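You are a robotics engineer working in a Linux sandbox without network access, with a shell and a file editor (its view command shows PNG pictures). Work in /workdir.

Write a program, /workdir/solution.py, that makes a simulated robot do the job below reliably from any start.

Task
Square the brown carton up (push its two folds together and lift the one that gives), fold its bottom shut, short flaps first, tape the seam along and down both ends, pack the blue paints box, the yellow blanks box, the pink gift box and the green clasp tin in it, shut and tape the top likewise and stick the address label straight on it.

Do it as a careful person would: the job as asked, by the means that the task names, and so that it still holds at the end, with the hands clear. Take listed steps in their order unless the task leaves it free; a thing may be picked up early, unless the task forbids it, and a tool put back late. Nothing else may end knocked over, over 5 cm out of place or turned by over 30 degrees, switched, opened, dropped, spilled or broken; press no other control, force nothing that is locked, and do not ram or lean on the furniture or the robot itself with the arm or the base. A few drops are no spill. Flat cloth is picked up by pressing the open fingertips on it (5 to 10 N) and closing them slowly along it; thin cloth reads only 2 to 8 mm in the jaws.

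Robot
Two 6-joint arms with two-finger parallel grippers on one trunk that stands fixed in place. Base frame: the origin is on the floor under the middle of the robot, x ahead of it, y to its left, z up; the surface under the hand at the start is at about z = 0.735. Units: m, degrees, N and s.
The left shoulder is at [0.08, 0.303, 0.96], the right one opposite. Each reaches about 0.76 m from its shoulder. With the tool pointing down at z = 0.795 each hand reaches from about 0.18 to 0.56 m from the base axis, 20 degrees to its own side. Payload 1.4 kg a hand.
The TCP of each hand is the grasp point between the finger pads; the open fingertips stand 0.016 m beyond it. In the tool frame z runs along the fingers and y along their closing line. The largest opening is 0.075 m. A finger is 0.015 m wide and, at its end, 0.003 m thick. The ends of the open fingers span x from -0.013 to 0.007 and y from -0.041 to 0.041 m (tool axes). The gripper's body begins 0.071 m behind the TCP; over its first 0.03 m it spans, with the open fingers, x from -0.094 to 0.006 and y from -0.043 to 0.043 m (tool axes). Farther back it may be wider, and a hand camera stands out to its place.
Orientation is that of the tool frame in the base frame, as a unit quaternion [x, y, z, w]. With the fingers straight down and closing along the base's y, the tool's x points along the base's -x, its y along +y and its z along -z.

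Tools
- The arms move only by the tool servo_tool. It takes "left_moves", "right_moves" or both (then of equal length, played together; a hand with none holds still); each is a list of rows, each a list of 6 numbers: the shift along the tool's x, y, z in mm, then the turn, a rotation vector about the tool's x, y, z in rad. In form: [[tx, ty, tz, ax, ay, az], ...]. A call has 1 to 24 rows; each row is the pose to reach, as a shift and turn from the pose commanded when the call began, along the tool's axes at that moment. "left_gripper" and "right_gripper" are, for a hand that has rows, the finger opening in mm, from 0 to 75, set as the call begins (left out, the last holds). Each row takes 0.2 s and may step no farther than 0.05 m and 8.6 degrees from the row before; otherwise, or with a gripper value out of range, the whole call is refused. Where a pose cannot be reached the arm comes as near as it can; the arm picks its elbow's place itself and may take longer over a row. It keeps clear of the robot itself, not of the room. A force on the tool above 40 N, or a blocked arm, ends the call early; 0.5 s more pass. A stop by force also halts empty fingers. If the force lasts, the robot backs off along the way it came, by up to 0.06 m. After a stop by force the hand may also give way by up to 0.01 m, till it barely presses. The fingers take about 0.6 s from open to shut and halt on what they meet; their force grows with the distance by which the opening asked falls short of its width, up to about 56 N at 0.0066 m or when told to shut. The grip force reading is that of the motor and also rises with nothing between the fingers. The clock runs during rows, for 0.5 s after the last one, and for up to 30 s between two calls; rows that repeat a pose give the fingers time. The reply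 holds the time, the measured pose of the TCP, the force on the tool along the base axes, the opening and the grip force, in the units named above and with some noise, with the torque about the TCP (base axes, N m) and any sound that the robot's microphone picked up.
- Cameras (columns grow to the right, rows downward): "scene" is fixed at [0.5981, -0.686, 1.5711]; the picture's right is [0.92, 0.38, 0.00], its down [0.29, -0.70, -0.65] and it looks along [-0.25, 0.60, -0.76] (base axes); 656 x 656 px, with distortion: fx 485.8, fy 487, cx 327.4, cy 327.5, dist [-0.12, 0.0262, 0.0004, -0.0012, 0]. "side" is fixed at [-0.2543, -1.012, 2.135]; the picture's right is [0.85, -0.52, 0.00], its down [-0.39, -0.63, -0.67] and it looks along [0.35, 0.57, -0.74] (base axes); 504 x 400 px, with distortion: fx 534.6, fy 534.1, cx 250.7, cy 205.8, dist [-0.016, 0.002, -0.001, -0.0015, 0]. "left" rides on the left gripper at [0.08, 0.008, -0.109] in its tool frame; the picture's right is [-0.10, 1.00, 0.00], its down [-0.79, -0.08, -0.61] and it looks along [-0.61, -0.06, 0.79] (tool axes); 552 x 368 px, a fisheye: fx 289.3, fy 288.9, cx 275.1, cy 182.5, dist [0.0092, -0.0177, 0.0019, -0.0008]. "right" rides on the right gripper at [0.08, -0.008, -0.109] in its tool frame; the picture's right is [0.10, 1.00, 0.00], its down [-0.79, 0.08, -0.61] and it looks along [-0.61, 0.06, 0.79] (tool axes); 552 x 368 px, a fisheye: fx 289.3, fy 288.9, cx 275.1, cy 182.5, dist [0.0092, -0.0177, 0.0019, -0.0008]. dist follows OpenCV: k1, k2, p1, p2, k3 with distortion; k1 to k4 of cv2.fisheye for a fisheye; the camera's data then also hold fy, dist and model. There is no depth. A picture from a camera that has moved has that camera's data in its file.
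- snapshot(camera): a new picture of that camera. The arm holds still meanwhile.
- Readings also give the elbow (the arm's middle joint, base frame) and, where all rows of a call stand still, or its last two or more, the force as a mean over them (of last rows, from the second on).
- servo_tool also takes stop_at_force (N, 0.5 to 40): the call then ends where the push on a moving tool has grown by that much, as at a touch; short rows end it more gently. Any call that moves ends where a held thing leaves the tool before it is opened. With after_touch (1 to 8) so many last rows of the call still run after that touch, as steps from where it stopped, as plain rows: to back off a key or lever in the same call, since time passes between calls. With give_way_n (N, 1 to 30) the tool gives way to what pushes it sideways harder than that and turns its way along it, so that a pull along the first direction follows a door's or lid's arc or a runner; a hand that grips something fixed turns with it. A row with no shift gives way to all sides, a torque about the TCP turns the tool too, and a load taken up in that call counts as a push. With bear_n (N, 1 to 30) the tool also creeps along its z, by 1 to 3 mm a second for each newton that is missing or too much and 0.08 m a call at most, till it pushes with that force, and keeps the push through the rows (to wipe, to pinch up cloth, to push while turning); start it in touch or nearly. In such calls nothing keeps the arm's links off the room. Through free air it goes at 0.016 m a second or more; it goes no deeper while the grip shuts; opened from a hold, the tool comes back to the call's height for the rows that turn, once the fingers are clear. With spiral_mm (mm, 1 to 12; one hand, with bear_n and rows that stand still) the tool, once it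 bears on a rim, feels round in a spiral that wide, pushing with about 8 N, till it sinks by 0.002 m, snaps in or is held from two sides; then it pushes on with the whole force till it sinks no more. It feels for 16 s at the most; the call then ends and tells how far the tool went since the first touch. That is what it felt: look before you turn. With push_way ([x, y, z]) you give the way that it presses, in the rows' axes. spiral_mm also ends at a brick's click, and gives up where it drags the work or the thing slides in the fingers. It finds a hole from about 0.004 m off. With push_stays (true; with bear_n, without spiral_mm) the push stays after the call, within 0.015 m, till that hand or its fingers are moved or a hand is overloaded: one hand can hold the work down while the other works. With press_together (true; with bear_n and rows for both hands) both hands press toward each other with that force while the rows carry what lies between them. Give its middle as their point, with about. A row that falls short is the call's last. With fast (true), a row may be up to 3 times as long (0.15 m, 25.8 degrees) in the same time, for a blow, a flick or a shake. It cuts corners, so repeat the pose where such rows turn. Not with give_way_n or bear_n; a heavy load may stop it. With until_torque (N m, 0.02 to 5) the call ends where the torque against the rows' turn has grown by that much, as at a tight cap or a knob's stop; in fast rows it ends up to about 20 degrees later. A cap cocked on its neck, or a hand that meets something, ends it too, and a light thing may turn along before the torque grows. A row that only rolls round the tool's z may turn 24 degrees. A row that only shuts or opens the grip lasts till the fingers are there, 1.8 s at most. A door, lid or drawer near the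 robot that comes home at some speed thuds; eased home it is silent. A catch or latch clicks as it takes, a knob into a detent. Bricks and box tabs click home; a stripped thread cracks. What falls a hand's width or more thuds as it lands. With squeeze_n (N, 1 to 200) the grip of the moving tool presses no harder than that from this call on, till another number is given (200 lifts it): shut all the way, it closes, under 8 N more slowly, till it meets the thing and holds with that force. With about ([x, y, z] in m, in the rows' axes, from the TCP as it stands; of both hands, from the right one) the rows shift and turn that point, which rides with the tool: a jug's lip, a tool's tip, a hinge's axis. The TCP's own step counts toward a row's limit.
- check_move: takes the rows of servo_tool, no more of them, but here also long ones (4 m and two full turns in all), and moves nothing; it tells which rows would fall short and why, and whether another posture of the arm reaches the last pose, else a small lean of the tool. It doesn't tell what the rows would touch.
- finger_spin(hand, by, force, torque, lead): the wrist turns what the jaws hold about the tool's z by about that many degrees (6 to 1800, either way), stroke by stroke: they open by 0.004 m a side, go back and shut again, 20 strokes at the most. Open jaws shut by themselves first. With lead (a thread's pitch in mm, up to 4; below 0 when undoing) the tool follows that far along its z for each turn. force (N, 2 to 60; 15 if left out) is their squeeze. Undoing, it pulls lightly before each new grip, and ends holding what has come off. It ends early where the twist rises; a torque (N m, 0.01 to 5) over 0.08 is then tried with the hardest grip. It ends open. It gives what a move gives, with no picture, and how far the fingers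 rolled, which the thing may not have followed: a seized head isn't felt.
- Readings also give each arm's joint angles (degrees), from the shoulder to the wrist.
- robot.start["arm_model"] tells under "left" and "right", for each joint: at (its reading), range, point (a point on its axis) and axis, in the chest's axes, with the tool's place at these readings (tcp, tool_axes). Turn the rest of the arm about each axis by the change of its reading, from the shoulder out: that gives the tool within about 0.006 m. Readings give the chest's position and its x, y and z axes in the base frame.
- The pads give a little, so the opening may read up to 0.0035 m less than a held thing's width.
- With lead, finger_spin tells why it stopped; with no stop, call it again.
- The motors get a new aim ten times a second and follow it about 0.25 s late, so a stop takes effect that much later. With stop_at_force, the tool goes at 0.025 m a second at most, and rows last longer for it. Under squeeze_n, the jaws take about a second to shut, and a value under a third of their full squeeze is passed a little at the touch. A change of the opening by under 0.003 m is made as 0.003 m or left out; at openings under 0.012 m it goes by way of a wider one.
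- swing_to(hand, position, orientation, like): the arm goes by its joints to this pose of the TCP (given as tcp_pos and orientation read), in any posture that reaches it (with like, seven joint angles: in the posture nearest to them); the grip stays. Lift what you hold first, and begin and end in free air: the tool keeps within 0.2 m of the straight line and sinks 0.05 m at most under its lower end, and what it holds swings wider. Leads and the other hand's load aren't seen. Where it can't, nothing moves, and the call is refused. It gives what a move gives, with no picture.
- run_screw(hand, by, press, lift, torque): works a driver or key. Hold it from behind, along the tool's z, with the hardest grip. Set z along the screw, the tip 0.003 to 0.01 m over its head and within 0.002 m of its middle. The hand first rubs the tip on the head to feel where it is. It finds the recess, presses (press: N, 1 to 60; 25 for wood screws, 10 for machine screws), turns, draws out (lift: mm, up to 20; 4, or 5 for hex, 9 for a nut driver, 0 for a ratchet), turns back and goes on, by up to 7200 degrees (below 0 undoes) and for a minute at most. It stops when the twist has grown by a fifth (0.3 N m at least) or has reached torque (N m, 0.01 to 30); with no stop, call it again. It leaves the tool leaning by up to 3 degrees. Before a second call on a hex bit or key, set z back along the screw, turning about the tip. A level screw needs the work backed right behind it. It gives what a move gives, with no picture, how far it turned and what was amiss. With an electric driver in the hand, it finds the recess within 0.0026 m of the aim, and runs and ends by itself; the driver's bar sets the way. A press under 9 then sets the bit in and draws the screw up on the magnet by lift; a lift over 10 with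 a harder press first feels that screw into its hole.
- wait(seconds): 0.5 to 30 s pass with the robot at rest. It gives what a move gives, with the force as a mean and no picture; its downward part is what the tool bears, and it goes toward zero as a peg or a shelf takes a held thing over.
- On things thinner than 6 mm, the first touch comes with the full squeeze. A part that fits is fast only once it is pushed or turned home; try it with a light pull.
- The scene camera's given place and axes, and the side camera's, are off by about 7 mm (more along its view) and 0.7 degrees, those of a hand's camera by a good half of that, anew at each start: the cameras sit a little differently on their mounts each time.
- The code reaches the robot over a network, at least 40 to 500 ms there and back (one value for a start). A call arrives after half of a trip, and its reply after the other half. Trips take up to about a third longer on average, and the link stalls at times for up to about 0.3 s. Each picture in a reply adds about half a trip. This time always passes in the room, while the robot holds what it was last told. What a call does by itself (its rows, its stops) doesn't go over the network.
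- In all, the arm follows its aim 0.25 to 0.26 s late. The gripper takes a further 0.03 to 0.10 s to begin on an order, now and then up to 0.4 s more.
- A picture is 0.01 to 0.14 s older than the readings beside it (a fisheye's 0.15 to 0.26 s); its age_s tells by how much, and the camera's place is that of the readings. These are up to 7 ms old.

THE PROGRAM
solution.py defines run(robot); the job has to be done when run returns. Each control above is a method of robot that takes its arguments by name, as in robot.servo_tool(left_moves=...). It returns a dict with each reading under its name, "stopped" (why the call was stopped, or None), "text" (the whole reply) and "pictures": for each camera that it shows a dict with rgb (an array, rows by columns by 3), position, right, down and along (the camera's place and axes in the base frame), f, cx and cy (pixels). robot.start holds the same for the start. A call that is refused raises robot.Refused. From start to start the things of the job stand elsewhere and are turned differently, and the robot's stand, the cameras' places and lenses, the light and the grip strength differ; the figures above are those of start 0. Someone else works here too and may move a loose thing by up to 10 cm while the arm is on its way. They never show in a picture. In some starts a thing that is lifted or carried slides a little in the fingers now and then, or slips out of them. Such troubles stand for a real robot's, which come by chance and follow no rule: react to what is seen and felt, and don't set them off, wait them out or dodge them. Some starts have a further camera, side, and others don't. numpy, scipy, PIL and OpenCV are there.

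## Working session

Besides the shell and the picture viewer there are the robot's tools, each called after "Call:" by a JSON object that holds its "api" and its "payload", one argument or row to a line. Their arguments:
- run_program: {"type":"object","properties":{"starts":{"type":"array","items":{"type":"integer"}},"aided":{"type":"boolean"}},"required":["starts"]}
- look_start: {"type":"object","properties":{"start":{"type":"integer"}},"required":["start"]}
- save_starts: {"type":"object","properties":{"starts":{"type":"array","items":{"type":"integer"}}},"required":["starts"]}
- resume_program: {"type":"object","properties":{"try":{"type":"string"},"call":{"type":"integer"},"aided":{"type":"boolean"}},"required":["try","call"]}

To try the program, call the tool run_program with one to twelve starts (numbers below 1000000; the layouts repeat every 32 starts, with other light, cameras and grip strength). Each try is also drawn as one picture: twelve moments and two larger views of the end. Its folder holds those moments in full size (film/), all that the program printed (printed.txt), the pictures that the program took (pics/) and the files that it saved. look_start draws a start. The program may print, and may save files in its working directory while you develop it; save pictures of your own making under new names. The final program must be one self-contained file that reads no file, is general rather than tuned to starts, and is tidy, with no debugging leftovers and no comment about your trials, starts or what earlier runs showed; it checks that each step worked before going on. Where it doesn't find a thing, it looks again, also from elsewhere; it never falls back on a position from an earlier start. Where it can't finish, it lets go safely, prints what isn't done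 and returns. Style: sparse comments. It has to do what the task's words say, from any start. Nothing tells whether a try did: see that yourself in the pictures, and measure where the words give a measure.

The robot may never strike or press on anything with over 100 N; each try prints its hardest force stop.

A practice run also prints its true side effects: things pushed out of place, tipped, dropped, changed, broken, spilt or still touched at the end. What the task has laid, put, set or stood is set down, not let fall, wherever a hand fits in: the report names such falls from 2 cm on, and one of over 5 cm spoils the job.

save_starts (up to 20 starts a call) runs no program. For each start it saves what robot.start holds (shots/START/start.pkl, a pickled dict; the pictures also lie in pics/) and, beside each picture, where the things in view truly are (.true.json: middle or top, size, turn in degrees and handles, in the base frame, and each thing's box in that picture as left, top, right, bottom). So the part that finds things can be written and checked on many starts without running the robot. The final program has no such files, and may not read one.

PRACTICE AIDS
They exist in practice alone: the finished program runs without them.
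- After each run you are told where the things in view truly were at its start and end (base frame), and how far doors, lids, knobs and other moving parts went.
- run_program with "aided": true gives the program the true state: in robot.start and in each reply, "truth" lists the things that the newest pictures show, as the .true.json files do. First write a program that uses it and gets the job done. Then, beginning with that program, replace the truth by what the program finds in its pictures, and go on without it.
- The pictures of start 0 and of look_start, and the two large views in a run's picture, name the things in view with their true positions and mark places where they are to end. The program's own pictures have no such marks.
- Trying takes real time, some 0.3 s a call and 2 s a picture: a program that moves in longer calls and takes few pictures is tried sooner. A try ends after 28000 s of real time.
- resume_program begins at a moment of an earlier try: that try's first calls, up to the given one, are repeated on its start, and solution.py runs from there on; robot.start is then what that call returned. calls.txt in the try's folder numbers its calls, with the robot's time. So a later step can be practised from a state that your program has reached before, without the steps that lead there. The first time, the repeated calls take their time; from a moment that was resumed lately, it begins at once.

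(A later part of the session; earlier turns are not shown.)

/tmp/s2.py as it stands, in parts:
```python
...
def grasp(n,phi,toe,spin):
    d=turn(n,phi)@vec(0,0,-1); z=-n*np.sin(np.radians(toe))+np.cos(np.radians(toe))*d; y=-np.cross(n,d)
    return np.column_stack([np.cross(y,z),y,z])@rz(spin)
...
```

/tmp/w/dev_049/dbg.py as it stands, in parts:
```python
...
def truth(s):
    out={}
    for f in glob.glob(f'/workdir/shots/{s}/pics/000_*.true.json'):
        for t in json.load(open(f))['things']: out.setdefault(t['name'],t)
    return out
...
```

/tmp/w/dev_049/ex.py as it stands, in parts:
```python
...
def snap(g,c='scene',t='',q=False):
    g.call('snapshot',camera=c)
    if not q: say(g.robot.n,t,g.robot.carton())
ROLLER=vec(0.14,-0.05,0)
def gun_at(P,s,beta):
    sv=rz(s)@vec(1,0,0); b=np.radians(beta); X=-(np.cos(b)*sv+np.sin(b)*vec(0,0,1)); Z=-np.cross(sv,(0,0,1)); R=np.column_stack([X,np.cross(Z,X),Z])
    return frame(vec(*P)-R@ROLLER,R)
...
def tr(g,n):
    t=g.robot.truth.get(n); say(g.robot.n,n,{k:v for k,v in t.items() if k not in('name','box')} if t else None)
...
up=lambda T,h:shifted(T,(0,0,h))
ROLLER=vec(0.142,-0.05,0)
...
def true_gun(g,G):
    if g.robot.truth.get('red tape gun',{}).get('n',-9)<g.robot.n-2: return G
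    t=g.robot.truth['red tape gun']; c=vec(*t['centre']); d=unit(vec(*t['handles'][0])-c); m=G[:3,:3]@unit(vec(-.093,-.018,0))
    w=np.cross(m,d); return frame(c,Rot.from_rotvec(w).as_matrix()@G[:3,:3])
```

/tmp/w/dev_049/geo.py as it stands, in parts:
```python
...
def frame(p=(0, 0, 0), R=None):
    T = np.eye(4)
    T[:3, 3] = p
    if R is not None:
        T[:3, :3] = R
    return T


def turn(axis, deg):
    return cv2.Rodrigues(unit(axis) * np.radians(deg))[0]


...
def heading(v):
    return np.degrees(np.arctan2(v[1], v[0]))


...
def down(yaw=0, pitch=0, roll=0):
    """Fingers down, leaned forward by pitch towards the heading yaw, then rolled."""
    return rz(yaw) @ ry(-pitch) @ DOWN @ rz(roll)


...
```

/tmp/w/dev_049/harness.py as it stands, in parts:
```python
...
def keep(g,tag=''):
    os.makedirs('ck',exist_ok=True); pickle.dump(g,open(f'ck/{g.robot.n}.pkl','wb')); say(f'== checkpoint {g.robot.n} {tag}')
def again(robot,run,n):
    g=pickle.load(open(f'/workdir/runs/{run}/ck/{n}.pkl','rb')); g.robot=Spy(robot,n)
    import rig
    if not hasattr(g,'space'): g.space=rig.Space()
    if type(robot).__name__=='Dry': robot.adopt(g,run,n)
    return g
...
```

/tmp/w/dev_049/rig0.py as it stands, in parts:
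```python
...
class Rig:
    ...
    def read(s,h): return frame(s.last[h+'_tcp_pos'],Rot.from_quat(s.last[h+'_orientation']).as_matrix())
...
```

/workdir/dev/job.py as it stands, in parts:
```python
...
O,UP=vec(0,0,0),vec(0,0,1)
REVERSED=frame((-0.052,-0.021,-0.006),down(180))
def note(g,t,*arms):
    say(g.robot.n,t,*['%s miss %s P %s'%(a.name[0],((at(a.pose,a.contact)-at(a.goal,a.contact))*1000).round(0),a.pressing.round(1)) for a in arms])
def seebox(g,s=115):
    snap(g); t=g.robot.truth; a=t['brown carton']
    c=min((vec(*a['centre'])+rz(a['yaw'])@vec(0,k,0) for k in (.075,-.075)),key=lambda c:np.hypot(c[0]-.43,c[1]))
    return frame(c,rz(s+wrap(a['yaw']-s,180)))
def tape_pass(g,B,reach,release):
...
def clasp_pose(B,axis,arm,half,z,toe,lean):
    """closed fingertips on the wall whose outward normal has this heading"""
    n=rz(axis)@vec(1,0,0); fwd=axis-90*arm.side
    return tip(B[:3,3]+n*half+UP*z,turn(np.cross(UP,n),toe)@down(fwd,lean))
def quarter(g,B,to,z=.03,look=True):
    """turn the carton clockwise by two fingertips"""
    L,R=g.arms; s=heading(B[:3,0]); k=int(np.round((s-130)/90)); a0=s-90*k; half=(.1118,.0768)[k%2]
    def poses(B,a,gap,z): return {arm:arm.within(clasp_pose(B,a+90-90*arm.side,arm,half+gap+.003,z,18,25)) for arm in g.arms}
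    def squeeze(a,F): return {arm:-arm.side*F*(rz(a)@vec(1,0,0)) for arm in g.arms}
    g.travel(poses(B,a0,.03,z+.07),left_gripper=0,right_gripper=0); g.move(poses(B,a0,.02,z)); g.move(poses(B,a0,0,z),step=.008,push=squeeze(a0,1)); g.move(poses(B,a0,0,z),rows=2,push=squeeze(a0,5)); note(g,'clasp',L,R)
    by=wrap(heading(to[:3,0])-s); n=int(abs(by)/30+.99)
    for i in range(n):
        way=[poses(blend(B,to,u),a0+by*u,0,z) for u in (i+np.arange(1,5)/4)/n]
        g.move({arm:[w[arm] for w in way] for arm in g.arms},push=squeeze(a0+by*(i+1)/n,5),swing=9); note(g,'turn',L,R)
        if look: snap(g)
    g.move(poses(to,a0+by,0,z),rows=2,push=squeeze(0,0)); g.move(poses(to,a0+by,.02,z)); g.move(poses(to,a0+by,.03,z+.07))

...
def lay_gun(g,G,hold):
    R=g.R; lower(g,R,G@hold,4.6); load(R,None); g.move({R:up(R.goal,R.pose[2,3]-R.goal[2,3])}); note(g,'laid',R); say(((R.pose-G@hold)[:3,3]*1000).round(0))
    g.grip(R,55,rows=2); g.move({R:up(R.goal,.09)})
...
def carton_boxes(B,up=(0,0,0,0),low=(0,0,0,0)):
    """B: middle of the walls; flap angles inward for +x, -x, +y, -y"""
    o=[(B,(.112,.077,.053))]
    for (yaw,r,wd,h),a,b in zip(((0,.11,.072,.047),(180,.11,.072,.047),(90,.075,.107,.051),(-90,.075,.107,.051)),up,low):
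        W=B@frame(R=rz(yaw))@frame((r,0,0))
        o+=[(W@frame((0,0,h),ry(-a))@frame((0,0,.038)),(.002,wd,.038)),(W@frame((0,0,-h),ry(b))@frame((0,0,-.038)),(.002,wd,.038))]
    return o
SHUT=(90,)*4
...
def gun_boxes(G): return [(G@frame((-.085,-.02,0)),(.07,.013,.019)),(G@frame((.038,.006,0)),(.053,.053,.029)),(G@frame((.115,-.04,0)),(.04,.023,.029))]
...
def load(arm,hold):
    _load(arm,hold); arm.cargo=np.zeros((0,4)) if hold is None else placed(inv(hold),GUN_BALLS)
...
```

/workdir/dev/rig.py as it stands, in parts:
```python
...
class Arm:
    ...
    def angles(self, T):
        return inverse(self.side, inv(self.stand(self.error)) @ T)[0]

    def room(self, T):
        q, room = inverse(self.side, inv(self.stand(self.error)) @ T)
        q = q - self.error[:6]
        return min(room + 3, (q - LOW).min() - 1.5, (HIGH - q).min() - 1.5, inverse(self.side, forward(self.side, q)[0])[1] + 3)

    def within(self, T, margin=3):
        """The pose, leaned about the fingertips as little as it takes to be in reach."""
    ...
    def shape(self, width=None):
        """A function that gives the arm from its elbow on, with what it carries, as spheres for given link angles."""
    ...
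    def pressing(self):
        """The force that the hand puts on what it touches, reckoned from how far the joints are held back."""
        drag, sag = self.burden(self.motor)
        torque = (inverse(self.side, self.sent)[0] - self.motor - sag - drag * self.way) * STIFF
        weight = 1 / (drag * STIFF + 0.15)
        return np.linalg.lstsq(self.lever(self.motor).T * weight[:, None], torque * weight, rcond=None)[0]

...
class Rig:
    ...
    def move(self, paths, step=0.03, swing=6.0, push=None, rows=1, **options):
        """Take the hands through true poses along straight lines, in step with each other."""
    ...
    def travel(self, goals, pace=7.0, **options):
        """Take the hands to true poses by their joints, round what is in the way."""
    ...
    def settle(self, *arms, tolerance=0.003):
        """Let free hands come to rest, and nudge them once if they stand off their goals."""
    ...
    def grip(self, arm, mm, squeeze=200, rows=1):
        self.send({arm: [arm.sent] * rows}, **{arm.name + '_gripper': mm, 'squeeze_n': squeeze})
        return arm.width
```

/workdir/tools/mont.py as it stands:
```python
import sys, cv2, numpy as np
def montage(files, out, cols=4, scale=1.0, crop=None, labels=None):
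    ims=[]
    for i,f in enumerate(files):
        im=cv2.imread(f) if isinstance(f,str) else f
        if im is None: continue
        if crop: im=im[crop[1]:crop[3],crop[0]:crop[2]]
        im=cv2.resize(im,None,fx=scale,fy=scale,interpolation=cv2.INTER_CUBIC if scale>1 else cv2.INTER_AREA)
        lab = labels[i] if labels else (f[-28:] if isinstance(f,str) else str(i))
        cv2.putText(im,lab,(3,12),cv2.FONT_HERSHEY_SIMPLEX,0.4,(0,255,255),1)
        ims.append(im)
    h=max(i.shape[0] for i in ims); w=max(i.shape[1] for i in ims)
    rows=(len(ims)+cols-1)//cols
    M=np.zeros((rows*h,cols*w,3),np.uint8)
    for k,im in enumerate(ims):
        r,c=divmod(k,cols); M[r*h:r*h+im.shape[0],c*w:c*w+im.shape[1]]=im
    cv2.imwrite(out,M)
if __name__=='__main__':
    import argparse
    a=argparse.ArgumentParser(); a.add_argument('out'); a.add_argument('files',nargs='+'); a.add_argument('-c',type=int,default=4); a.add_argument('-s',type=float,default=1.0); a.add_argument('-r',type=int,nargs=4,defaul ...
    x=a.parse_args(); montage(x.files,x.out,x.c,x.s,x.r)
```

View /workdir/v/a.png

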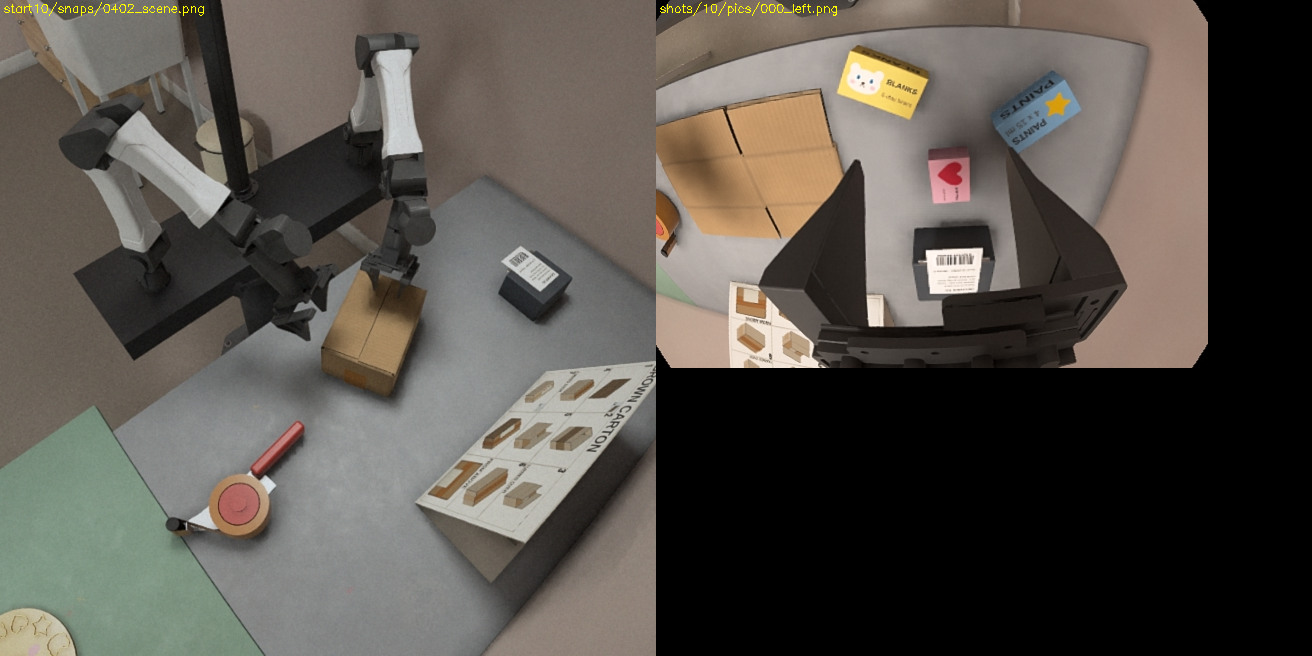

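```bash
cd /workdir && cat >> dev/job.py <<'E'
HOME={'left':frame((.33,.33,.98),down(0,10)),'right':frame((.33,-.28,.98),down(0,10))}
def gun_now(g):
    t=g.robot.truth['red tape gun']; return frame(t['centre'],rz(t['yaw']))
def fetch(g,G):
    R=g.R; g.travel({R:up(G@REVERSED,.07)},right_gripper=55); g.space.pop('gun',None); g.move({R:G@REVERSED},step=.02); w=g.grip(R,0,rows=4); load(R,REVERSED); g.move({R:up(G@REVERSED,.07)},step=.02); say('gun',w)
def park(g,G):
    R=g.R; g.travel({R:up(G@g.grasp,.07)}); lay_gun(g,G,frame((g.grasp[0,3],-.021,-.006),down(180))); g.space['gun']=gun_boxes(G)
def label(g,A,B):
    """A: the label, x from its free end to the far one"""
    L,R=g.arms; s=heading(B[:3,0]); d=.046
    grab=lambda a,p:A@tip((-d,0,0),down(0,90-p,-90))@frame((0,0,-a))
    g.travel({L:grab(.06,25)},left_gripper=26); g.move({L:grab(.025,25)},step=.015); g.settle(L); snap(g,'left',q=1); g.move({L:grab(0,25)},step=.008); note(g,'label',L)
    say('w',g.grip(L,0,rows=6)); snap(g,q=1); snap(g,'left',q=1); keep(g)
    g.move({L:up(grab(0,25),.02)},step=.006); g.move({L:up(grab(.02,25),.07)},step=.012); note(g,'peeled',L); snap(g,q=1); snap(g,'left',q=1); tr(g,'address label')
    lay=lambda h,p=25,x=0:B@tip((d+x,-.028,.053+h),down(180,90-p,-90))
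    g.travel({L:lay(.08)}); g.settle(L); snap(g,q=1); snap(g,'left',q=1); tr(g,'address label'); keep(g)
    for h in (.04,.02,.006):
        g.move({L:lay(h)},step=.008); note(g,h,L); snap(g,q=1); tr(g,'address label')
    snap(g,'left',q=1); keep(g)
    press=lambda x,h:B@tip((x,-.028,.053+h),down(0,35))
    g.travel({R:press(-.04,.04)},right_gripper=36); g.move({R:press(-.04,0)},step=.01); g.move({R:press(-.04,0)},rows=2,push={R:-UP*6}); g.move({R:press(0,0)},step=.01); snap(g,q=1); tr(g,'address label')
    g.move({L:L.goal},rows=3,left_gripper=8); g.move({L:lay(.006,25,.05)},step=.008); note(g,'out',L,R); snap(g,q=1); snap(g,'left',q=1); g.move({L:L.within(lay(.06,25,.09))}); tr(g,'address label')
    g.move({R:press(.05,0)},step=.01); g.move({R:press(.05,.05)},push={R:O}); g.travel({k:HOME[k.name] for k in g.arms}); snap(g,q=1); tr(g,'address label')
E
cat > solution.py <<'E'
import sys; sys.path.insert(0,'/workdir/dev')
from job import *
@guarded
def run(robot):
    g=again(robot,'053_start10',402); L,R=g.arms; G=frame((.526,-.398,.764),rz(-83))
    for k in (0,1):
        fetch(g,G); B=seebox(g); g.space['carton']=carton_boxes(B,SHUT,SHUT); g.travel({R:gun_at(at(B,(-.17,0,.1)),heading(B[:3,0]),115)@REVERSED})
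        tape_pass(g,B,0,not k); snap(g); park(g,G); snap(g); keep(g); G=gun_now(g)
        if k: break
        B=seebox(g); quarter(g,B,frame(B[:3,3],rz(25)),look=False); B=seebox(g,25)
        quarter(g,B,frame((.43,0,B[2,3]),rz(-68)),look=False); B=seebox(g); g.space['carton']=carton_boxes(B,SHUT,SHUT)
        hold=lambda h:tip(at(B,(.07,0,.053+h)),B[:3,:3]@down(180,30))
        g.travel({L:hold(.04)},left_gripper=50); g.move({L:hold(0)},step=.012); g.move({L:hold(0)},rows=2,push={L:-UP*12}); keep(g)
    g.move({L:L.goal},rows=2,push={L:O}); g.move({L:L.within(up(L.goal,.04))}); B=seebox(g); keep(g)
    label(g,frame((.558,.385,.81),rz(-1)),B)
E
UP=1 python3 tools/dry.py | tail -8
```

```text
    tape_pass(g,B,0,not k); snap(g); park(g,G); snap(g); keep(g); G=gun_now(g)
                                                                    ~~~~~~~^^^
  File "/workdir/dev/job.py", line 168, in gun_now
    t=g.robot.truth['red tape gun']; return frame(t['centre'],rz(t['yaw']))
      ~~~~~~~~~~~~~^^^^^^^^^^^^^^^^
KeyError: 'red tape gun'

dry seconds 62.6
```

```bash
cd /workdir && sed -i "s/t=g.robot.truth\['red tape gun'\]; return frame/t=g.robot.truth.get('red tape gun',dict(centre=(.526,-.398,.764),yaw=-83)); return frame/" dev/job.py; UP=1 python3 tools/dry.py | tail -8
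```

```text
  File "/workdir/dev/job.py", line 47, in quarter
    g.move({arm:[w[arm] for w in way] for arm in g.arms},push=squeeze(a0+by*(i+1)/n,5),swing=9); note(g,'turn',L,R)
    ~~~~~~^^^^^^^^^^^^^^^^^^^^^^^^^^^^^^^^^^^^^^^^^^^^^^^^^^^^^^^^^^^^^^^^^^^^^^^^^^^^^^^^^^^^^
  File "/workdir/dev/rig.py", line 232, in move
    raise Failure(f'the {arm.name} hand cannot reach there')
rig.Failure: the right hand cannot reach there

dry seconds 73.2
```

Call:
{"api": "resume_program", "payload": {
  "try": "053_start10",
  "call": 402,
  "aided": true
}}

```text
start 10: the program ran to its end; ended at 660 s after 49 calls; force stops 0; side effects: order right is still touched; order left is still touched; picture: runs/054_start10/film.png
truly, at the start (base frame, m): brown carton middle [0.423, 0.124, 0.737], turned -90.0 degrees; blue paints box middle [0.332, 0.482, 0.754], turned -51.0 degrees; brown carton inside top [0.378, 0.124, 0.813], turned -90.0 degrees; yellow blanks box middle [0.291, 0.311, 0.752], turned 64.0 degrees; pink gift box middle [0.424, 0.381, 0.749], turned 3.0 degrees; green clasp tin middle [0.391, -0.422, 0.752], turned -113.0 degrees; address label middle [0.558, 0.384, 0.81], turned -90.0 degrees; brown carton back bottom flap middle [0.334, -0.026, 0.746], turned to 0.0 degrees (shut 90.0, open 0.0); brown carton back wall middle [0.423, -0.026, 0.746], turned to 178.0 degrees (shut 90.0, open 0.0); brown carton right wall middle [0.423, -0.061, 0.739], turned to 2.0 degrees (shut 90.0, open 0.0); brown carton front bottom flap middle [0.334, 0.124, 0.737], turned to 0.0 degrees (shut 90.0, open 0.0); brown carton left bottom flap middle [0.338, 0.159, 0.743], turned to 0.0 degrees (shut 90.0, open 0.0); brown carton back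 top flap middle [0.512, -0.026, 0.746], turned to 0.0 degrees (shut 90.0, open 0.0); brown carton left wall middle [0.423, 0.159, 0.743], turned to 2.0 degrees (shut 90.0, open 0.0); red tape gun middle [0.446, -0.252, 0.764], turned 2.0 degrees; brown carton front top flap middle [0.512, 0.124, 0.737], turned to 0.0 degrees (shut 90.0, open 0.0)
truly, at the end (base frame, m): brown carton middle [0.49, -0.051, 0.787], turned -132.0 degrees; green clasp tin middle [0.426, 0.03, 0.757], turned -48.0 degrees; address label middle [0.558, 0.385, 0.81], turned -91.0 degrees; brown carton right wall middle [0.359, -0.08, 0.787], turned to 91.4 degrees (shut 90.0, open 0.0); brown carton left wall middle [0.51, 0.085, 0.787], turned to 91.4 degrees (shut 90.0, open 0.0); brown carton left top flap middle [0.484, 0.058, 0.832], turned to 93.7 degrees (shut 90.0, open 0.0); brown carton right top flap middle [0.386, -0.052, 0.834], turned to 89.9 degrees (shut 90.0, open 0.0); brown carton back top flap middle [0.407, 0.03, 0.838], turned to 90.2 degrees (shut 90.0, open 0.0); brown carton front top flap middle [0.462, -0.025, 0.838], turned to 90.2 degrees (shut 90.0, open 0.0); brown carton back wall middle [0.379, 0.056, 0.787], turned to 88.6 degrees (shut 90.0, open 0.0); label feeder middle [0.584, 0.384, 0.772], turned -91.0 degrees; leaflet middle [0.837, 0.029, 0.868], turned -90.0 degrees; red tape gun middle [0.521, -0.401, 0.764], turned -85.0 degrees
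truly, parts that move: brown carton back bottom flap turns from 90 (shut) to 0 (open) degrees: 0 at the start, 0 to 90.2 on the way, 90 at the end; brown carton back wall turns from 90 (shut) to 0 (open) degrees: 178 at the start, 88.6 to 178 on the way, 88.6 at the end; brown carton right wall turns from 90 (shut) to 0 (open) degrees: 2 at the start, 2 to 91.4 on the way, 91.4 at the end; brown carton front bottom flap turns from 90 (shut) to 0 (open) degrees: 0 at the start, 0 to 90.2 on the way, 90 at the end; brown carton left bottom flap turns from 90 (shut) to 0 (open) degrees: 0 at the start, 0 to 91 on the way, 89.7 at the end; brown carton back top flap turns from 90 (shut) to 0 (open) degrees: 0 at the start, -0.2 to 90.5 on the way, 90.2 at the end; brown carton left wall turns from 90 (shut) to 0 (open) degrees: 2 at the start, 2 to 91.4 on the way, 91.4 at the end; brown carton front top flap turns from 90 (shut) to 0 (open) degrees: 0 at the start, -1.5 to 90.4 on the way, 90.2 at the end
EXC f'the {arm.name} hand cannot reach there')
rig.Failure: the right hand cannot reach there
```

```bash
cd /workdir && sed -E 's/ (bbfk|fbf|lbf|rbf|lw|rw|bwk|ltf|rtf)=[0-9.]*//g' runs/054_start10/log.txt | grep -av "turn l miss\| lower r" | cut -c1-190; python3 tools/mont.py v/a.png $(ls runs/054_start10/snaps/*scene.png | tail -20) -c 5 -s 0.9 -r 250 160 570 440
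```

```text
gun 0.0218
407  C[0.502, 0.034, 0.787] y-64 t90 btfk=90.5 ftf=90.2
grasp [-55. -20. -11.] (np.float64(0.006172483922329527), np.float64(1.8702336040825167))
415 near roller [-150.   -1.  -47.] P [-0.1  1.5  1. ]
417 wall roller [-115.    1.  -44.] P [2.5 2.2 1.4]
418 up roller [-116.   -0.   -8.] P [2.5 2.8 1.9]
  [419] servo_tool None ['heard: rip']
419 edge roller [-106.   -1.   18.] P [1.1 3.  1.4]
420 over roller [-77.   0.  20.] P [-0.4  0.2 -2.6]
  [421] servo_tool None ['heard: rip']
421 top roller [-72.  -0.  18.] P [ 0.  -0.3 -5.5]
  [422] servo_tool None ['heard: rip, rip']
422 top roller [-17.  -3.  18.] P [ 0.2 -0.4 -5.5]
  [426] servo_tool None ['heard: rip, rip']
426 top roller [60. -3. 17.] P [ 0.1  0.6 -4.8]
  [428] servo_tool None ['heard: rip']
428 tilt roller [52. -2. 12.] P [-1.   2.  -1.6]
  [429] servo_tool None ['heard: snap']
429 off roller [ 45. -13. 118.] P [-0.4  0.1 -1.8]
430  C[0.502, 0.034, 0.787] y-64 t90 btfk=90.3 ftf=90.3
440 laid r miss [ 3. -2. -0.] P [-0.8  0.6  1.3]
[ 3. -2. -3.]
443  C[0.502, 0.034, 0.787] y-64 t90 btfk=90.3 ftf=90.3
== checkpoint 443 
444  C[0.502, 0.034, 0.787] y-64 t90 btfk=90.3 ftf=90.3
448 clasp l miss [ 0. -1.  1.] P [ 2.8 -4.7 -0.9] r miss [-3.  0. -2.] P [-2.1  4.   0.8]
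Traceback (most recent call last):
  File "/workdir/dev/harness.py", line 51, in run
    try: f(robot)
         ~^^^^^^^
  File "solution.py", line 10, in run
    B=seebox(g); quarter(g,B,frame(B[:3,3],rz(25)),look=False); B=seebox(g,25)
                 ~~~~~~~^^^^^^^^^^^^^^^^^^^^^^^^^^^^^^^^^^^^^^
  File "/workdir/dev/job.py", line 47, in quarter
    g.move({arm:[w[arm] for w in way] for arm in g.arms},push=squeeze(a0+by*(i+1)/n,5),swing=9); note(g,'turn',L,R)
    ~~~~~~^^^^^^^^^^^^^^^^^^^^^^^^^^^^^^^^^^^^^^^^^^^^^^^^^^^^^^^^^^^^^^^^^^^^^^^^^^^^^^^^^^^^^
  File "/workdir/dev/rig.py", line 232, in move
    raise Failure(f'the {arm.name} hand cannot reach there')
rig.Failure: the right hand cannot reach there

real time 210
```

View /workdir/v/a.png

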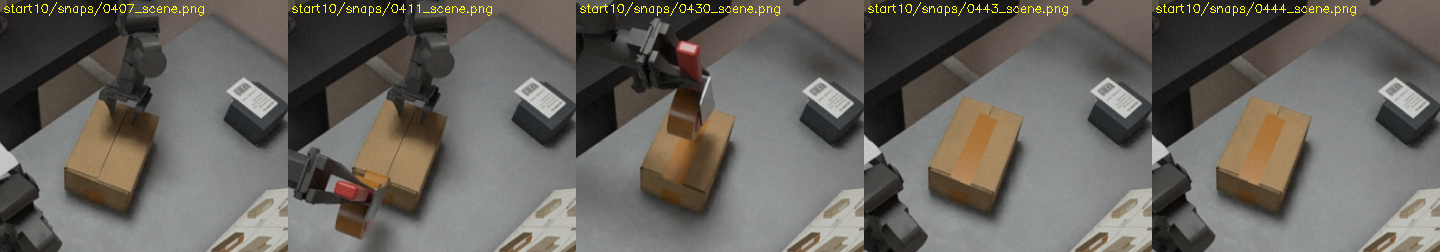

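```bash
cd /workdir && cat > /tmp/w/q1.py <<'E'
import sys; sys.path.insert(0,'/workdir/dev')
from job import *
import itertools
g=pickle.load(open('runs/053_start10/ck/402.pkl','rb')); L,R=g.arms
def pose(arm,c,a,half,z,toe,lean,dpsi):
    axis=a+90-90*arm.side; n=rz(axis)@vec(1,0,0)
    return tip(vec(*c,z)+n*half,turn(np.cross(UP,n),toe)@down(axis-90*arm.side+dpsi*arm.side,lean))
for arm in g.arms:
  print(arm.name,[ (a,arm.angles(pose(arm,(.43,0),a,.115,.817,18,25,0)).round(0)) for a in (130,85,40,25)])
  out=[]
  for toe,lean,dpsi in itertools.product((18,28,38),(-10,5,15,25,35),(-15,0,15,30)):
    m=[min(arm.room(pose(arm,(x,0),a,h,z,toe,lean,dpsi)) for x in (.39,.43,.47) for h in (.08,.115) for z in (.817,.89)) for a in (135,120,90,60,45,30)]
    out.append((min(m[1:5]),toe,lean,dpsi,np.round(m)))
  for o in sorted(out,key=lambda o:-o[0])[:5]: print('  ',o[1:])
E
python3 /tmp/w/q1.py | sed 's/array//g'
```

```text
left [(130, ([-41.,  14., 129.,  17.,  22., -81.])), (85, ([-21.,  25., 115.,  12.,  -9., -22.])), (40, ([-19.,  56.,  58.,  52., -27.,  23.])), (25, ([-21.,  79.,  14.,  80., -30.,  38.]))]
   (18, 35, 0, ([ 16.,  31.,  33.,  53.,  37., -19.]))
   (28, 35, 15, ([ -2.,  24.,  32.,  52.,  33., -32.]))
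   (18, 35, -15, ([ 32.,  24.,  30.,  51.,  26., -46.]))
   (18, 35, 15, ([-1., 24., 38., 53., 41., -3.]))
   (28, 35, 0, ([ 15.,  21.,  28.,  51.,  26., -49.]))
right [(130, ([ 19.,  44.,  83.,  35.,  25., -13.])), (85, ([ 25.,  18., 126.,   6.,   3.,  35.])), (40, ([ 49.,  15., 128.,  24., -26., 100.])), (25, ([ 56.,  22., 117.,  40., -29., 125.]))]
   (18, 25, -15, ([ 3., 38., 38., 28., 32., 11.]))
   (18, 35, -15, ([37., 51., 27., 23., 31.,  2.]))
   (18, 25, 0, ([13., 41., 40., 32., 21., -5.]))
   (28, 25, 0, ([-4., 39., 35., 22., 20., -8.]))
   (18, 15, 0, ([-34.,  18.,  45.,  35.,  28.,   4.]))
```

```bash
cd /workdir && python3 - <<'E'
s=open('dev/job.py').read()
s=s.replace("fwd=axis-90*arm.side\n","fwd=axis-90*arm.side+15*(arm.side<0)\n").replace("half+gap+.003,z,18,25)","half+gap+.003,z,18,35)").replace("k=int(np.round((s-130)/90))","k=int(np.round((s-95)/90))")
open('dev/job.py','w').write(s)
E
cat > solution.py <<'E'
import sys; sys.path.insert(0,'/workdir/dev')
from job import *
@guarded
def run(robot):
    g=again(robot,'054_start10',443); L,R=g.arms
    B=seebox(g)
    for s in (42,-48,-68):
        quarter(g,B,frame((.43,0,B[2,3]),rz(s)),look=False); B=seebox(g,s); g.space['carton']=carton_boxes(B,SHUT,SHUT)
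    B=seebox(g); g.travel({R:HOME['right']}); keep(g)
    label(g,frame((.558,.385,.81),rz(-1)),B)
E
sed 's/for s in (42,-48,-68)/for s in ()/' solution.py > /tmp/w/solution.py; cp solution.py /tmp/w/keep.py; cp /tmp/w/solution.py .; UP=1 python3 tools/dry.py | tail -8; cp /tmp/w/keep.py solution.py
```

```text
dry seconds 46.400000000000006
```

Call:
{"api": "resume_program", "payload": {
  "try": "054_start10",
  "call": 443,
  "aided": true
}}

```text
start 10: the program ran to its end; ended at 751 s after 75 calls; force stops 0; side effects: none; picture: runs/055_start10/film.png
truly, at the start (base frame, m): brown carton middle [0.423, 0.124, 0.737], turned -90.0 degrees; blue paints box middle [0.332, 0.482, 0.754], turned -51.0 degrees; brown carton inside top [0.378, 0.124, 0.813], turned -90.0 degrees; yellow blanks box middle [0.291, 0.311, 0.752], turned 64.0 degrees; pink gift box middle [0.424, 0.381, 0.749], turned 3.0 degrees; green clasp tin middle [0.391, -0.422, 0.752], turned -113.0 degrees; address label middle [0.558, 0.384, 0.81], turned -90.0 degrees; brown carton back bottom flap middle [0.334, -0.026, 0.746], turned to 0.0 degrees (shut 90.0, open 0.0); brown carton back wall middle [0.423, -0.026, 0.746], turned to 178.0 degrees (shut 90.0, open 0.0); brown carton right wall middle [0.423, -0.061, 0.739], turned to 2.0 degrees (shut 90.0, open 0.0); brown carton front bottom flap middle [0.334, 0.124, 0.737], turned to 0.0 degrees (shut 90.0, open 0.0); brown carton left bottom flap middle [0.338, 0.159, 0.743], turned to 0.0 degrees (shut 90.0, open 0.0); brown carton back top flap middle [0.512, -0.026, 0.746], turned to 0.0 degrees (shut 90.0, open 0.0); brown carton left wall middle [0.423, 0.159, 0.743], turned to 2.0 degrees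 (shut 90.0, open 0.0); red tape gun middle [0.446, -0.252, 0.764], turned 2.0 degrees; brown carton front top flap middle [0.512, 0.124, 0.737], turned to 0.0 degrees (shut 90.0, open 0.0)
truly, at the end (base frame, m): brown carton middle [0.339, 0.007, 0.787], turned 114.0 degrees; address label middle [0.428, 0.05, 0.841], turned -157.0 degrees; brown carton right wall middle [0.364, 0.139, 0.787], turned to 91.4 degrees (shut 90.0, open 0.0); brown carton right top flap middle [0.378, 0.104, 0.834], turned to 89.8 degrees (shut 90.0, open 0.0); brown carton left top flap middle [0.441, -0.03, 0.832], turned to 93.5 degrees (shut 90.0, open 0.0); brown carton left wall middle [0.455, -0.065, 0.787], turned to 91.4 degrees (shut 90.0, open 0.0); red tape gun middle [0.52, -0.403, 0.764], turned -85.0 degrees; label feeder middle [0.584, 0.384, 0.772], turned -91.0 degrees; brown carton back top flap middle [0.446, 0.051, 0.838], turned to 90.1 degrees (shut 90.0, open 0.0); brown carton front top flap middle [0.374, 0.023, 0.838], turned to 89.9 degrees (shut 90.0, open 0.0); brown carton back wall middle [0.48, 0.067, 0.787], turned to 88.6 degrees (shut 90.0, open 0.0)
truly, parts that move: brown carton back bottom flap turns from 90 (shut) to 0 (open) degrees: 0 at the start, 0 to 0 on the way, 0 at the end; brown carton back wall turns from 90 (shut) to 0 (open) degrees: 178 at the start, 88.6 to 178 on the way, 88.6 at the end; brown carton right wall turns from 90 (shut) to 0 (open) degrees: 2 at the start, 2 to 91.4 on the way, 91.4 at the end; brown carton front bottom flap turns from 90 (shut) to 0 (open) degrees: 0 at the start, 0 to 0 on the way, 0 at the end; brown carton left bottom flap turns from 90 (shut) to 0 (open) degrees: 0 at the start, 0 to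 0 on the way, 0 at the end; brown carton back top flap turns from 90 (shut) to 0 (open) degrees: 0 at the start, 0 to 90.5 on the way, 90.1 at the end; brown carton left wall turns from 90 (shut) to 0 (open) degrees: 2 at the start, 2 to 91.4 on the way, 91.4 at the end; brown carton front top flap turns from 90 (shut) to 0 (open) degrees: 0 at the start, 0 to 90.3 on the way, 89.9 at the end
```

```bash
cd /workdir && sed -E 's/ (bbfk|fbf|lbf|rbf|lw|rw|bwk|ltf|rtf)=[0-9.]*//g' runs/055_start10/log.txt | grep -av "turn l miss\| lower r" | cut -c1-190; python3 tools/mont.py v/a.png $(ls runs/055_start10/snaps/*scene.png | tail -10) -c 5 -s 0.9 -r 280 140 600 420;  python3 tools/mont.py v/b.png $(ls runs/055_start10/snaps/*left.png | tail -6) -c 3 -s 0.85
```

```text
444  C[0.502, 0.034, 0.787] y-64 t90 btfk=90.3 ftf=90.2
448 clasp l miss [-0. -1.  0.] P [ 3.  -4.5 -1.2] r miss [-3.  2. -1.] P [-2.1  3.7  0.6]
  [453] servo_tool None ["right hand out of reach, approached as far as the arm can: row 1 (row 1: the arm would meet the robot's body; short by 0.005 m and 1.0 degrees)"]
455  C[0.482, -0.055, 0.787] y-137 t90 btfk=90.2 ftf=90.1
459 clasp l miss [-0. -1. -3.] P [ 1.5 -3.1  4. ] r miss [-3.  3.  9.] P [-4.   1.9  1.2]
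467  C[0.379, -0.056, 0.787] y139 t90 btfk=90.1 ftf=90.1
471 clasp l miss [ 2. -1. -1.] P [ 1.3 -3.   4.2] r miss [-3.  1. 10.] P [-4.6  1.8  2.3]
476  C[0.357, -0.029, 0.788] y115 t90 btfk=90.1 ftf=90
477  C[0.357, -0.029, 0.788] y115 t90 btfk=90.1 ftf=90
== checkpoint 478 
484 label l miss [ 0. -1. -9.] P [-3.5  0.2  1.7]
w 0.0002
== checkpoint 487 
489 peeled l miss [ 8.  1. -6.] P [-7.4  0.7  3.4]
491 address label {'centre': [0.528, 0.38, 0.85], 'size': [0.076, 0.114, 0.0], 'yaw': -92.0, 'tilt': 41, 'foot_top_z': [0.815, 0.886], 'n': 491}
496 address label {'centre': [0.444, 0.021, 0.892], 'size': [0.076, 0.114, 0.0], 'yaw': -157.0, 'tilt': 39, 'foot_top_z': [0.855, 0.93], 'n': 496}
== checkpoint 496 
497 0.04 l miss [-5. -2. -7.] P [ 1.2 -0.5 -0.3]
498 address label {'centre': [0.447, 0.015, 0.864], 'size': [0.076, 0.114, 0.0], 'yaw': -157.0, 'tilt': 22, 'foot_top_z': [0.84, 0.889], 'n': 498}
499 0.02 l miss [-3. -1. -4.] P [ 1.  -0.7 -0.6]
500 address label {'centre': [0.449, 0.013, 0.855], 'size': [0.076, 0.114, 0.0], 'yaw': -157.0, 'tilt': 8, 'foot_top_z': [0.84, 0.87], 'n': 500}
501 0.006 l miss [-2. -3.  3.] P [ 1.2 -0.9 -1.9]
502 address label {'centre': [0.449, 0.012, 0.849], 'size': [0.076, 0.114, 0.0], 'yaw': -157.0, 'tilt': 0, 'foot_top_z': [0.84, 0.857], 'n': 502}
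== checkpoint 503 
509 address label {'centre': [0.448, 0.012, 0.848], 'size': [0.076, 0.114, 0.0], 'yaw': -157.0, 'tilt': 0, 'foot_top_z': [0.84, 0.856], 'n': 509}
511 out l miss [ 2. -1. -1.] P [-0.1 -0.5 -1.5] r miss [  8. -15.   5.] P [-1.1  1.6 -1.6]
514 address label {'centre': [0.447, 0.014, 0.841], 'size': [0.076, 0.114, 0.0], 'yaw': -157.0, 'tilt': 0, 'foot_top_z': [0.84, 0.842], 'n': 514}
518 address label {'centre': [0.428, 0.05, 0.841], 'size': [0.076, 0.114, 0.0], 'yaw': -157.0, 'tilt': 0, 'foot_top_z': [0.84, 0.842], 'n': 518}
real time 258
```

View /workdir/v/a.png

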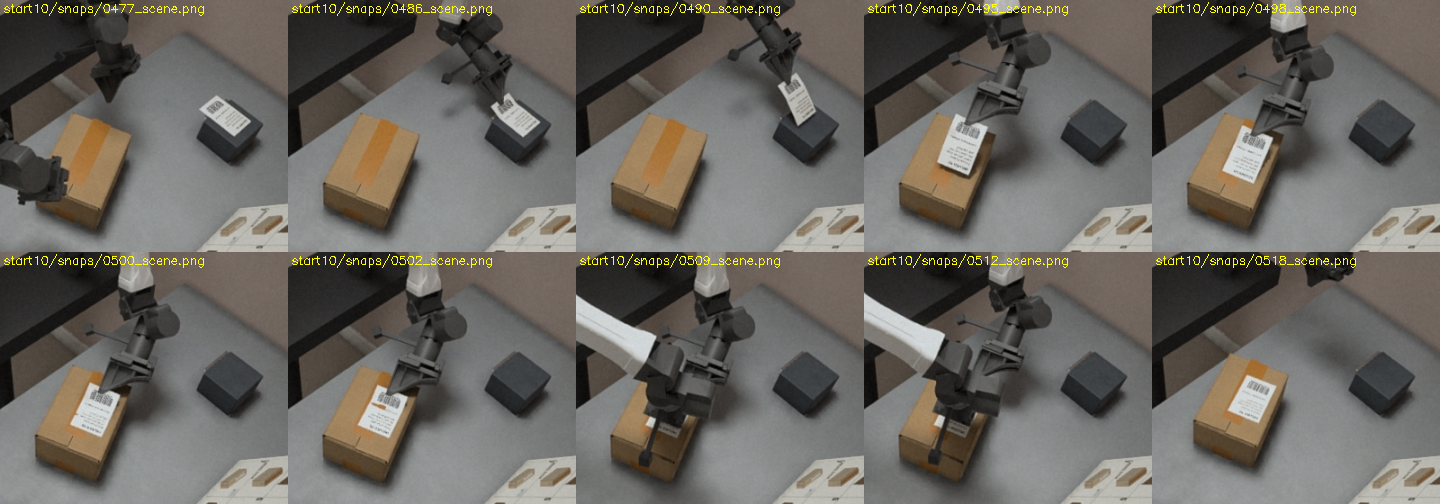

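View /workdir/v/b.png

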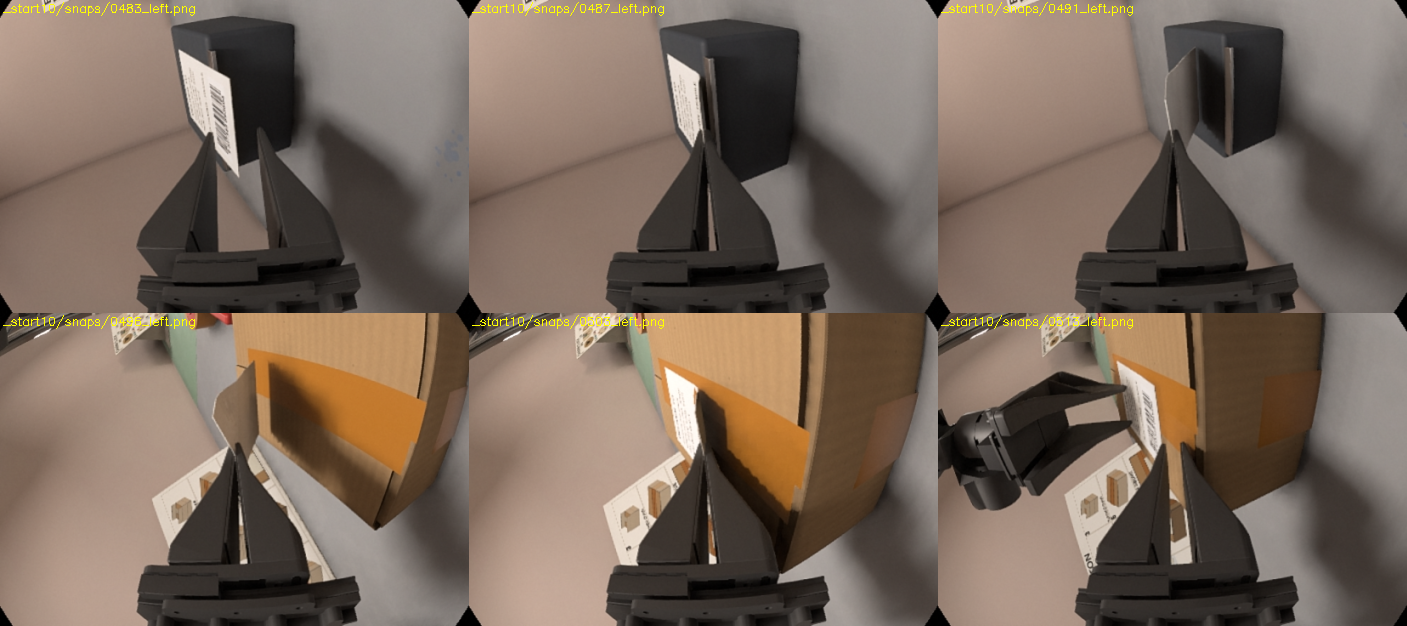

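```bash
cd /workdir && for r in 045 046 047; do echo $r; grep -a "roller\|heard\|grasp" runs/${r}_start10/log.txt | head -16 | cut -c1-110; done; python3 tools/mont.py v/a.png runs/054_start10/snaps/0412_left.png runs/055_start10/snaps/0513_left.png -c 2 -s 1.3; python3 tools/mont.py v/b.png runs/054_start10/snaps/04{11,30,43}_scene.png -c 3 -s 3 -r 280 280 440 420;  python3 -c "
import cv2,numpy as np
a,b=cv2.imread('v/a.png'),cv2.imread('v/b.png'); w=min(a.shape[1],b.shape[1]); cv2.imwrite('v/a.png',np.vstack([a[:,:w],b[:,:w]]))"
```

```text
045
grasp [-63. -28. -19.] (np.float64(0.018455696537303723), np.float64(2.5515133083644317))
131 near roller [-149.    1.  -45.] P [-0.5  1.4  1.4]
133 wall roller [-126.   -7.  -38.] P [ 4.4  0.6 -0.8]
  [134] servo_tool None ['heard: rip']
134 up roller [-124.   -4.   -2.] P [ 4.2  0.3 -0.2]
  [135] servo_tool None ['heard: rip']
135 edge roller [-82.   9.  20.] P [-0.4  1.3  0.3]
136 over roller [-73.   9.  10.] P [-0.2 -0.3 -1.5]
137 top roller [-65.   9.   9.] P [-0.1 -0.3 -4.1]
  [138] servo_tool None ['heard: rip, rip']
138 top roller [-29.   2.  11.] P [ 1.3 -1.3 -5.5]
  [142] servo_tool None ['heard: rip, rip']
142 top roller [46.  0. 11.] P [ 0.7 -0.2 -4.8]
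  [143] servo_tool None ['heard: rip']
144 tilt roller [52.  4.  5.] P [ 0.7 -1.  -2.8]
  [145] servo_tool None ['heard: snap']
046
grasp [-59. -23. -12.] (np.float64(0.009633778547458493), np.float64(1.8828228921413643))
207 near roller [-137.    0.  -43.] P [ 0.3  0.7 -4.2]
209 wall roller [-124.    1.  -47.] P [3.5 1.2 1.3]
210 up roller [-123.   -2.  -10.] P [3.2 2.9 2.2]
211 edge roller [-105.    0.   10.] P [0.8 4.1 2.7]
212 over roller [-91.   1.  10.] P [ 0.8  0.2 -1.2]
  [213] servo_tool None ['heard: rip']
213 top roller [-87.   1.   9.] P [ 1.2 -0.9 -4.3]
  [214] servo_tool None ['heard: rip, rip']
214 top roller [-31.  -3.  11.] P [ 0.4  2.  -2.9]
  [215] servo_tool None ['heard: rip']
216 tilt roller [-22.   3.   1.] P [ 0.   0.5 -1.5]
  [217] servo_tool None ['heard: snap']
217 off roller [-45.  -9. 103.] P [-0.6  4.   0.5]
047
grasp [-55. -23. -12.] (np.float64(0.006789651631015998), np.float64(2.02919449072302))
209 near roller [-151.    3.  -49.] P [ 0.5 -0.   0.3]
211 wall roller [-125.   -1.  -51.] P [3.6 3.1 2.1]
  [212] servo_tool None ['heard: rip, rip']
212 up roller [-127.   -1.  -16.] P [3.7 3.1 2.7]
  [213] servo_tool None ['heard: rip']
213 edge roller [-118.   -1.    9.] P [2.6 2.6 1.7]
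214 edge roller [-97.   6.  13.] P [0.5 3.4 2.9]
215 over roller [-86.   2.  10.] P [ 0.4  0.9 -1.3]
  [216] servo_tool None ['heard: rip']
216 top roller [-82.   0.   8.] P [ 0.6  1.1 -3.7]
  [217] servo_tool None ['heard: rip, rip']
217 top roller [-24.   2.  13.] P [ 0.2 -0.1 -4.6]
  [218] servo_tool None ['heard: rip']
219 tilt roller [-17.   5.   1.] P [-0.5  0.9 -1.4]
  [220] servo_tool None ['heard: snap']
```

View /workdir/v/a.png

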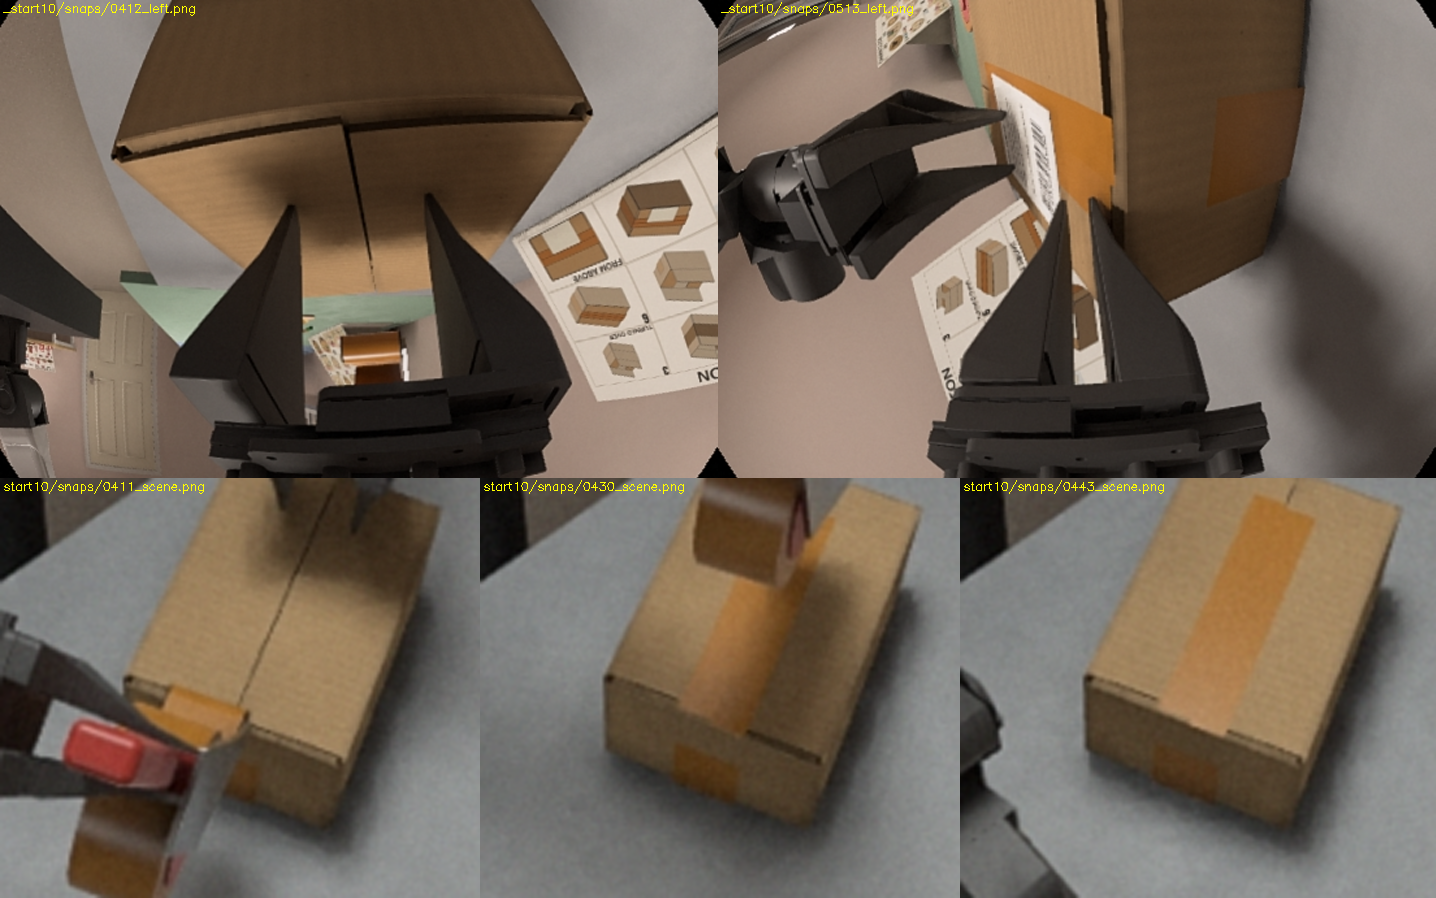

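```bash
cd /workdir && cat > solution.py <<'E'
import sys; sys.path.insert(0,'/workdir/dev')
from job import *
@guarded
def run(robot):
    g=again(robot,'053_start10',402); L,R=g.arms; G=frame((.526,-.398,.764),rz(-83))
    fetch(g,G); B=seebox(g); g.space['carton']=carton_boxes(B,SHUT,SHUT); X=B[:3,0]; s=heading(X); g.grasp=REVERSED
    g.travel({R:gun_at(at(B,(-.15,0,.093)),s,115)@REVERSED}); snap(g,q=1)
    g.grasp=inv(true_gun(g,R.pose@inv(g.grasp)))@R.pose; load(R,g.grasp); keep(g)
    def go(x,z,b,F=O,**k): g.move({R:gun_at(at(B,(x,0,z+.053)),s,b)@g.grasp,L:L.goal},push={R:F,L:-UP*14-X*(F@X)},**k)
    where=lambda:at(inv(B),at(R.pose,R.contact))-(0,0,.053)
    def ro(t):
        snap(g,q=1); T=true_gun(g,R.pose@inv(g.grasp))
        say(g.robot.n,t,'roller',(where()*1000).round(0),'true',((at(inv(B),at(T,ROLLER))-(0,0,.053))*1000).round(0),'P',(R.pressing@B[:3,:3]).round(1),'F',(R.force@B[:3,:3]).round(1),g.robot.truth['red tape gun']['n']==g.robot.n,g.robot.truth['brown carton']['centre'])
    b=112; go(-.15,-.046,b); ro('near'); go(-.124,-.046,b,X*1.5,step=.012); x=where()[0]; ro('touch')
    for F in (2.5,3.5,4.5,5.5,7,9):
        go(x,-.046,b,X*F,rows=2); ro(F); go(x,-.015,b,X*F+UP*.5,step=.007); rip='rip' in g.robot.last['text']; ro('up')
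        if rip: break
        go(x-.012,-.015,b); go(x-.012,-.046,b); go(x,-.046,b,X)
    keep(g)
    for z in (-.004,.004,.012): go(x,z,b,X*3+UP*.5,step=.005); ro('edge')
    go(-.09,.012,b,X-UP*2,step=.008); ro('over'); go(-.08,.012,b,X-UP*5,step=.005); ro('top'); go(-.02,.012,100,X*.5-UP*5,step=.009); ro('top')
E
python3 tools/dry.py | tail -3
```

```text
KeyError: 'red tape gun'

dry seconds 15.8
```

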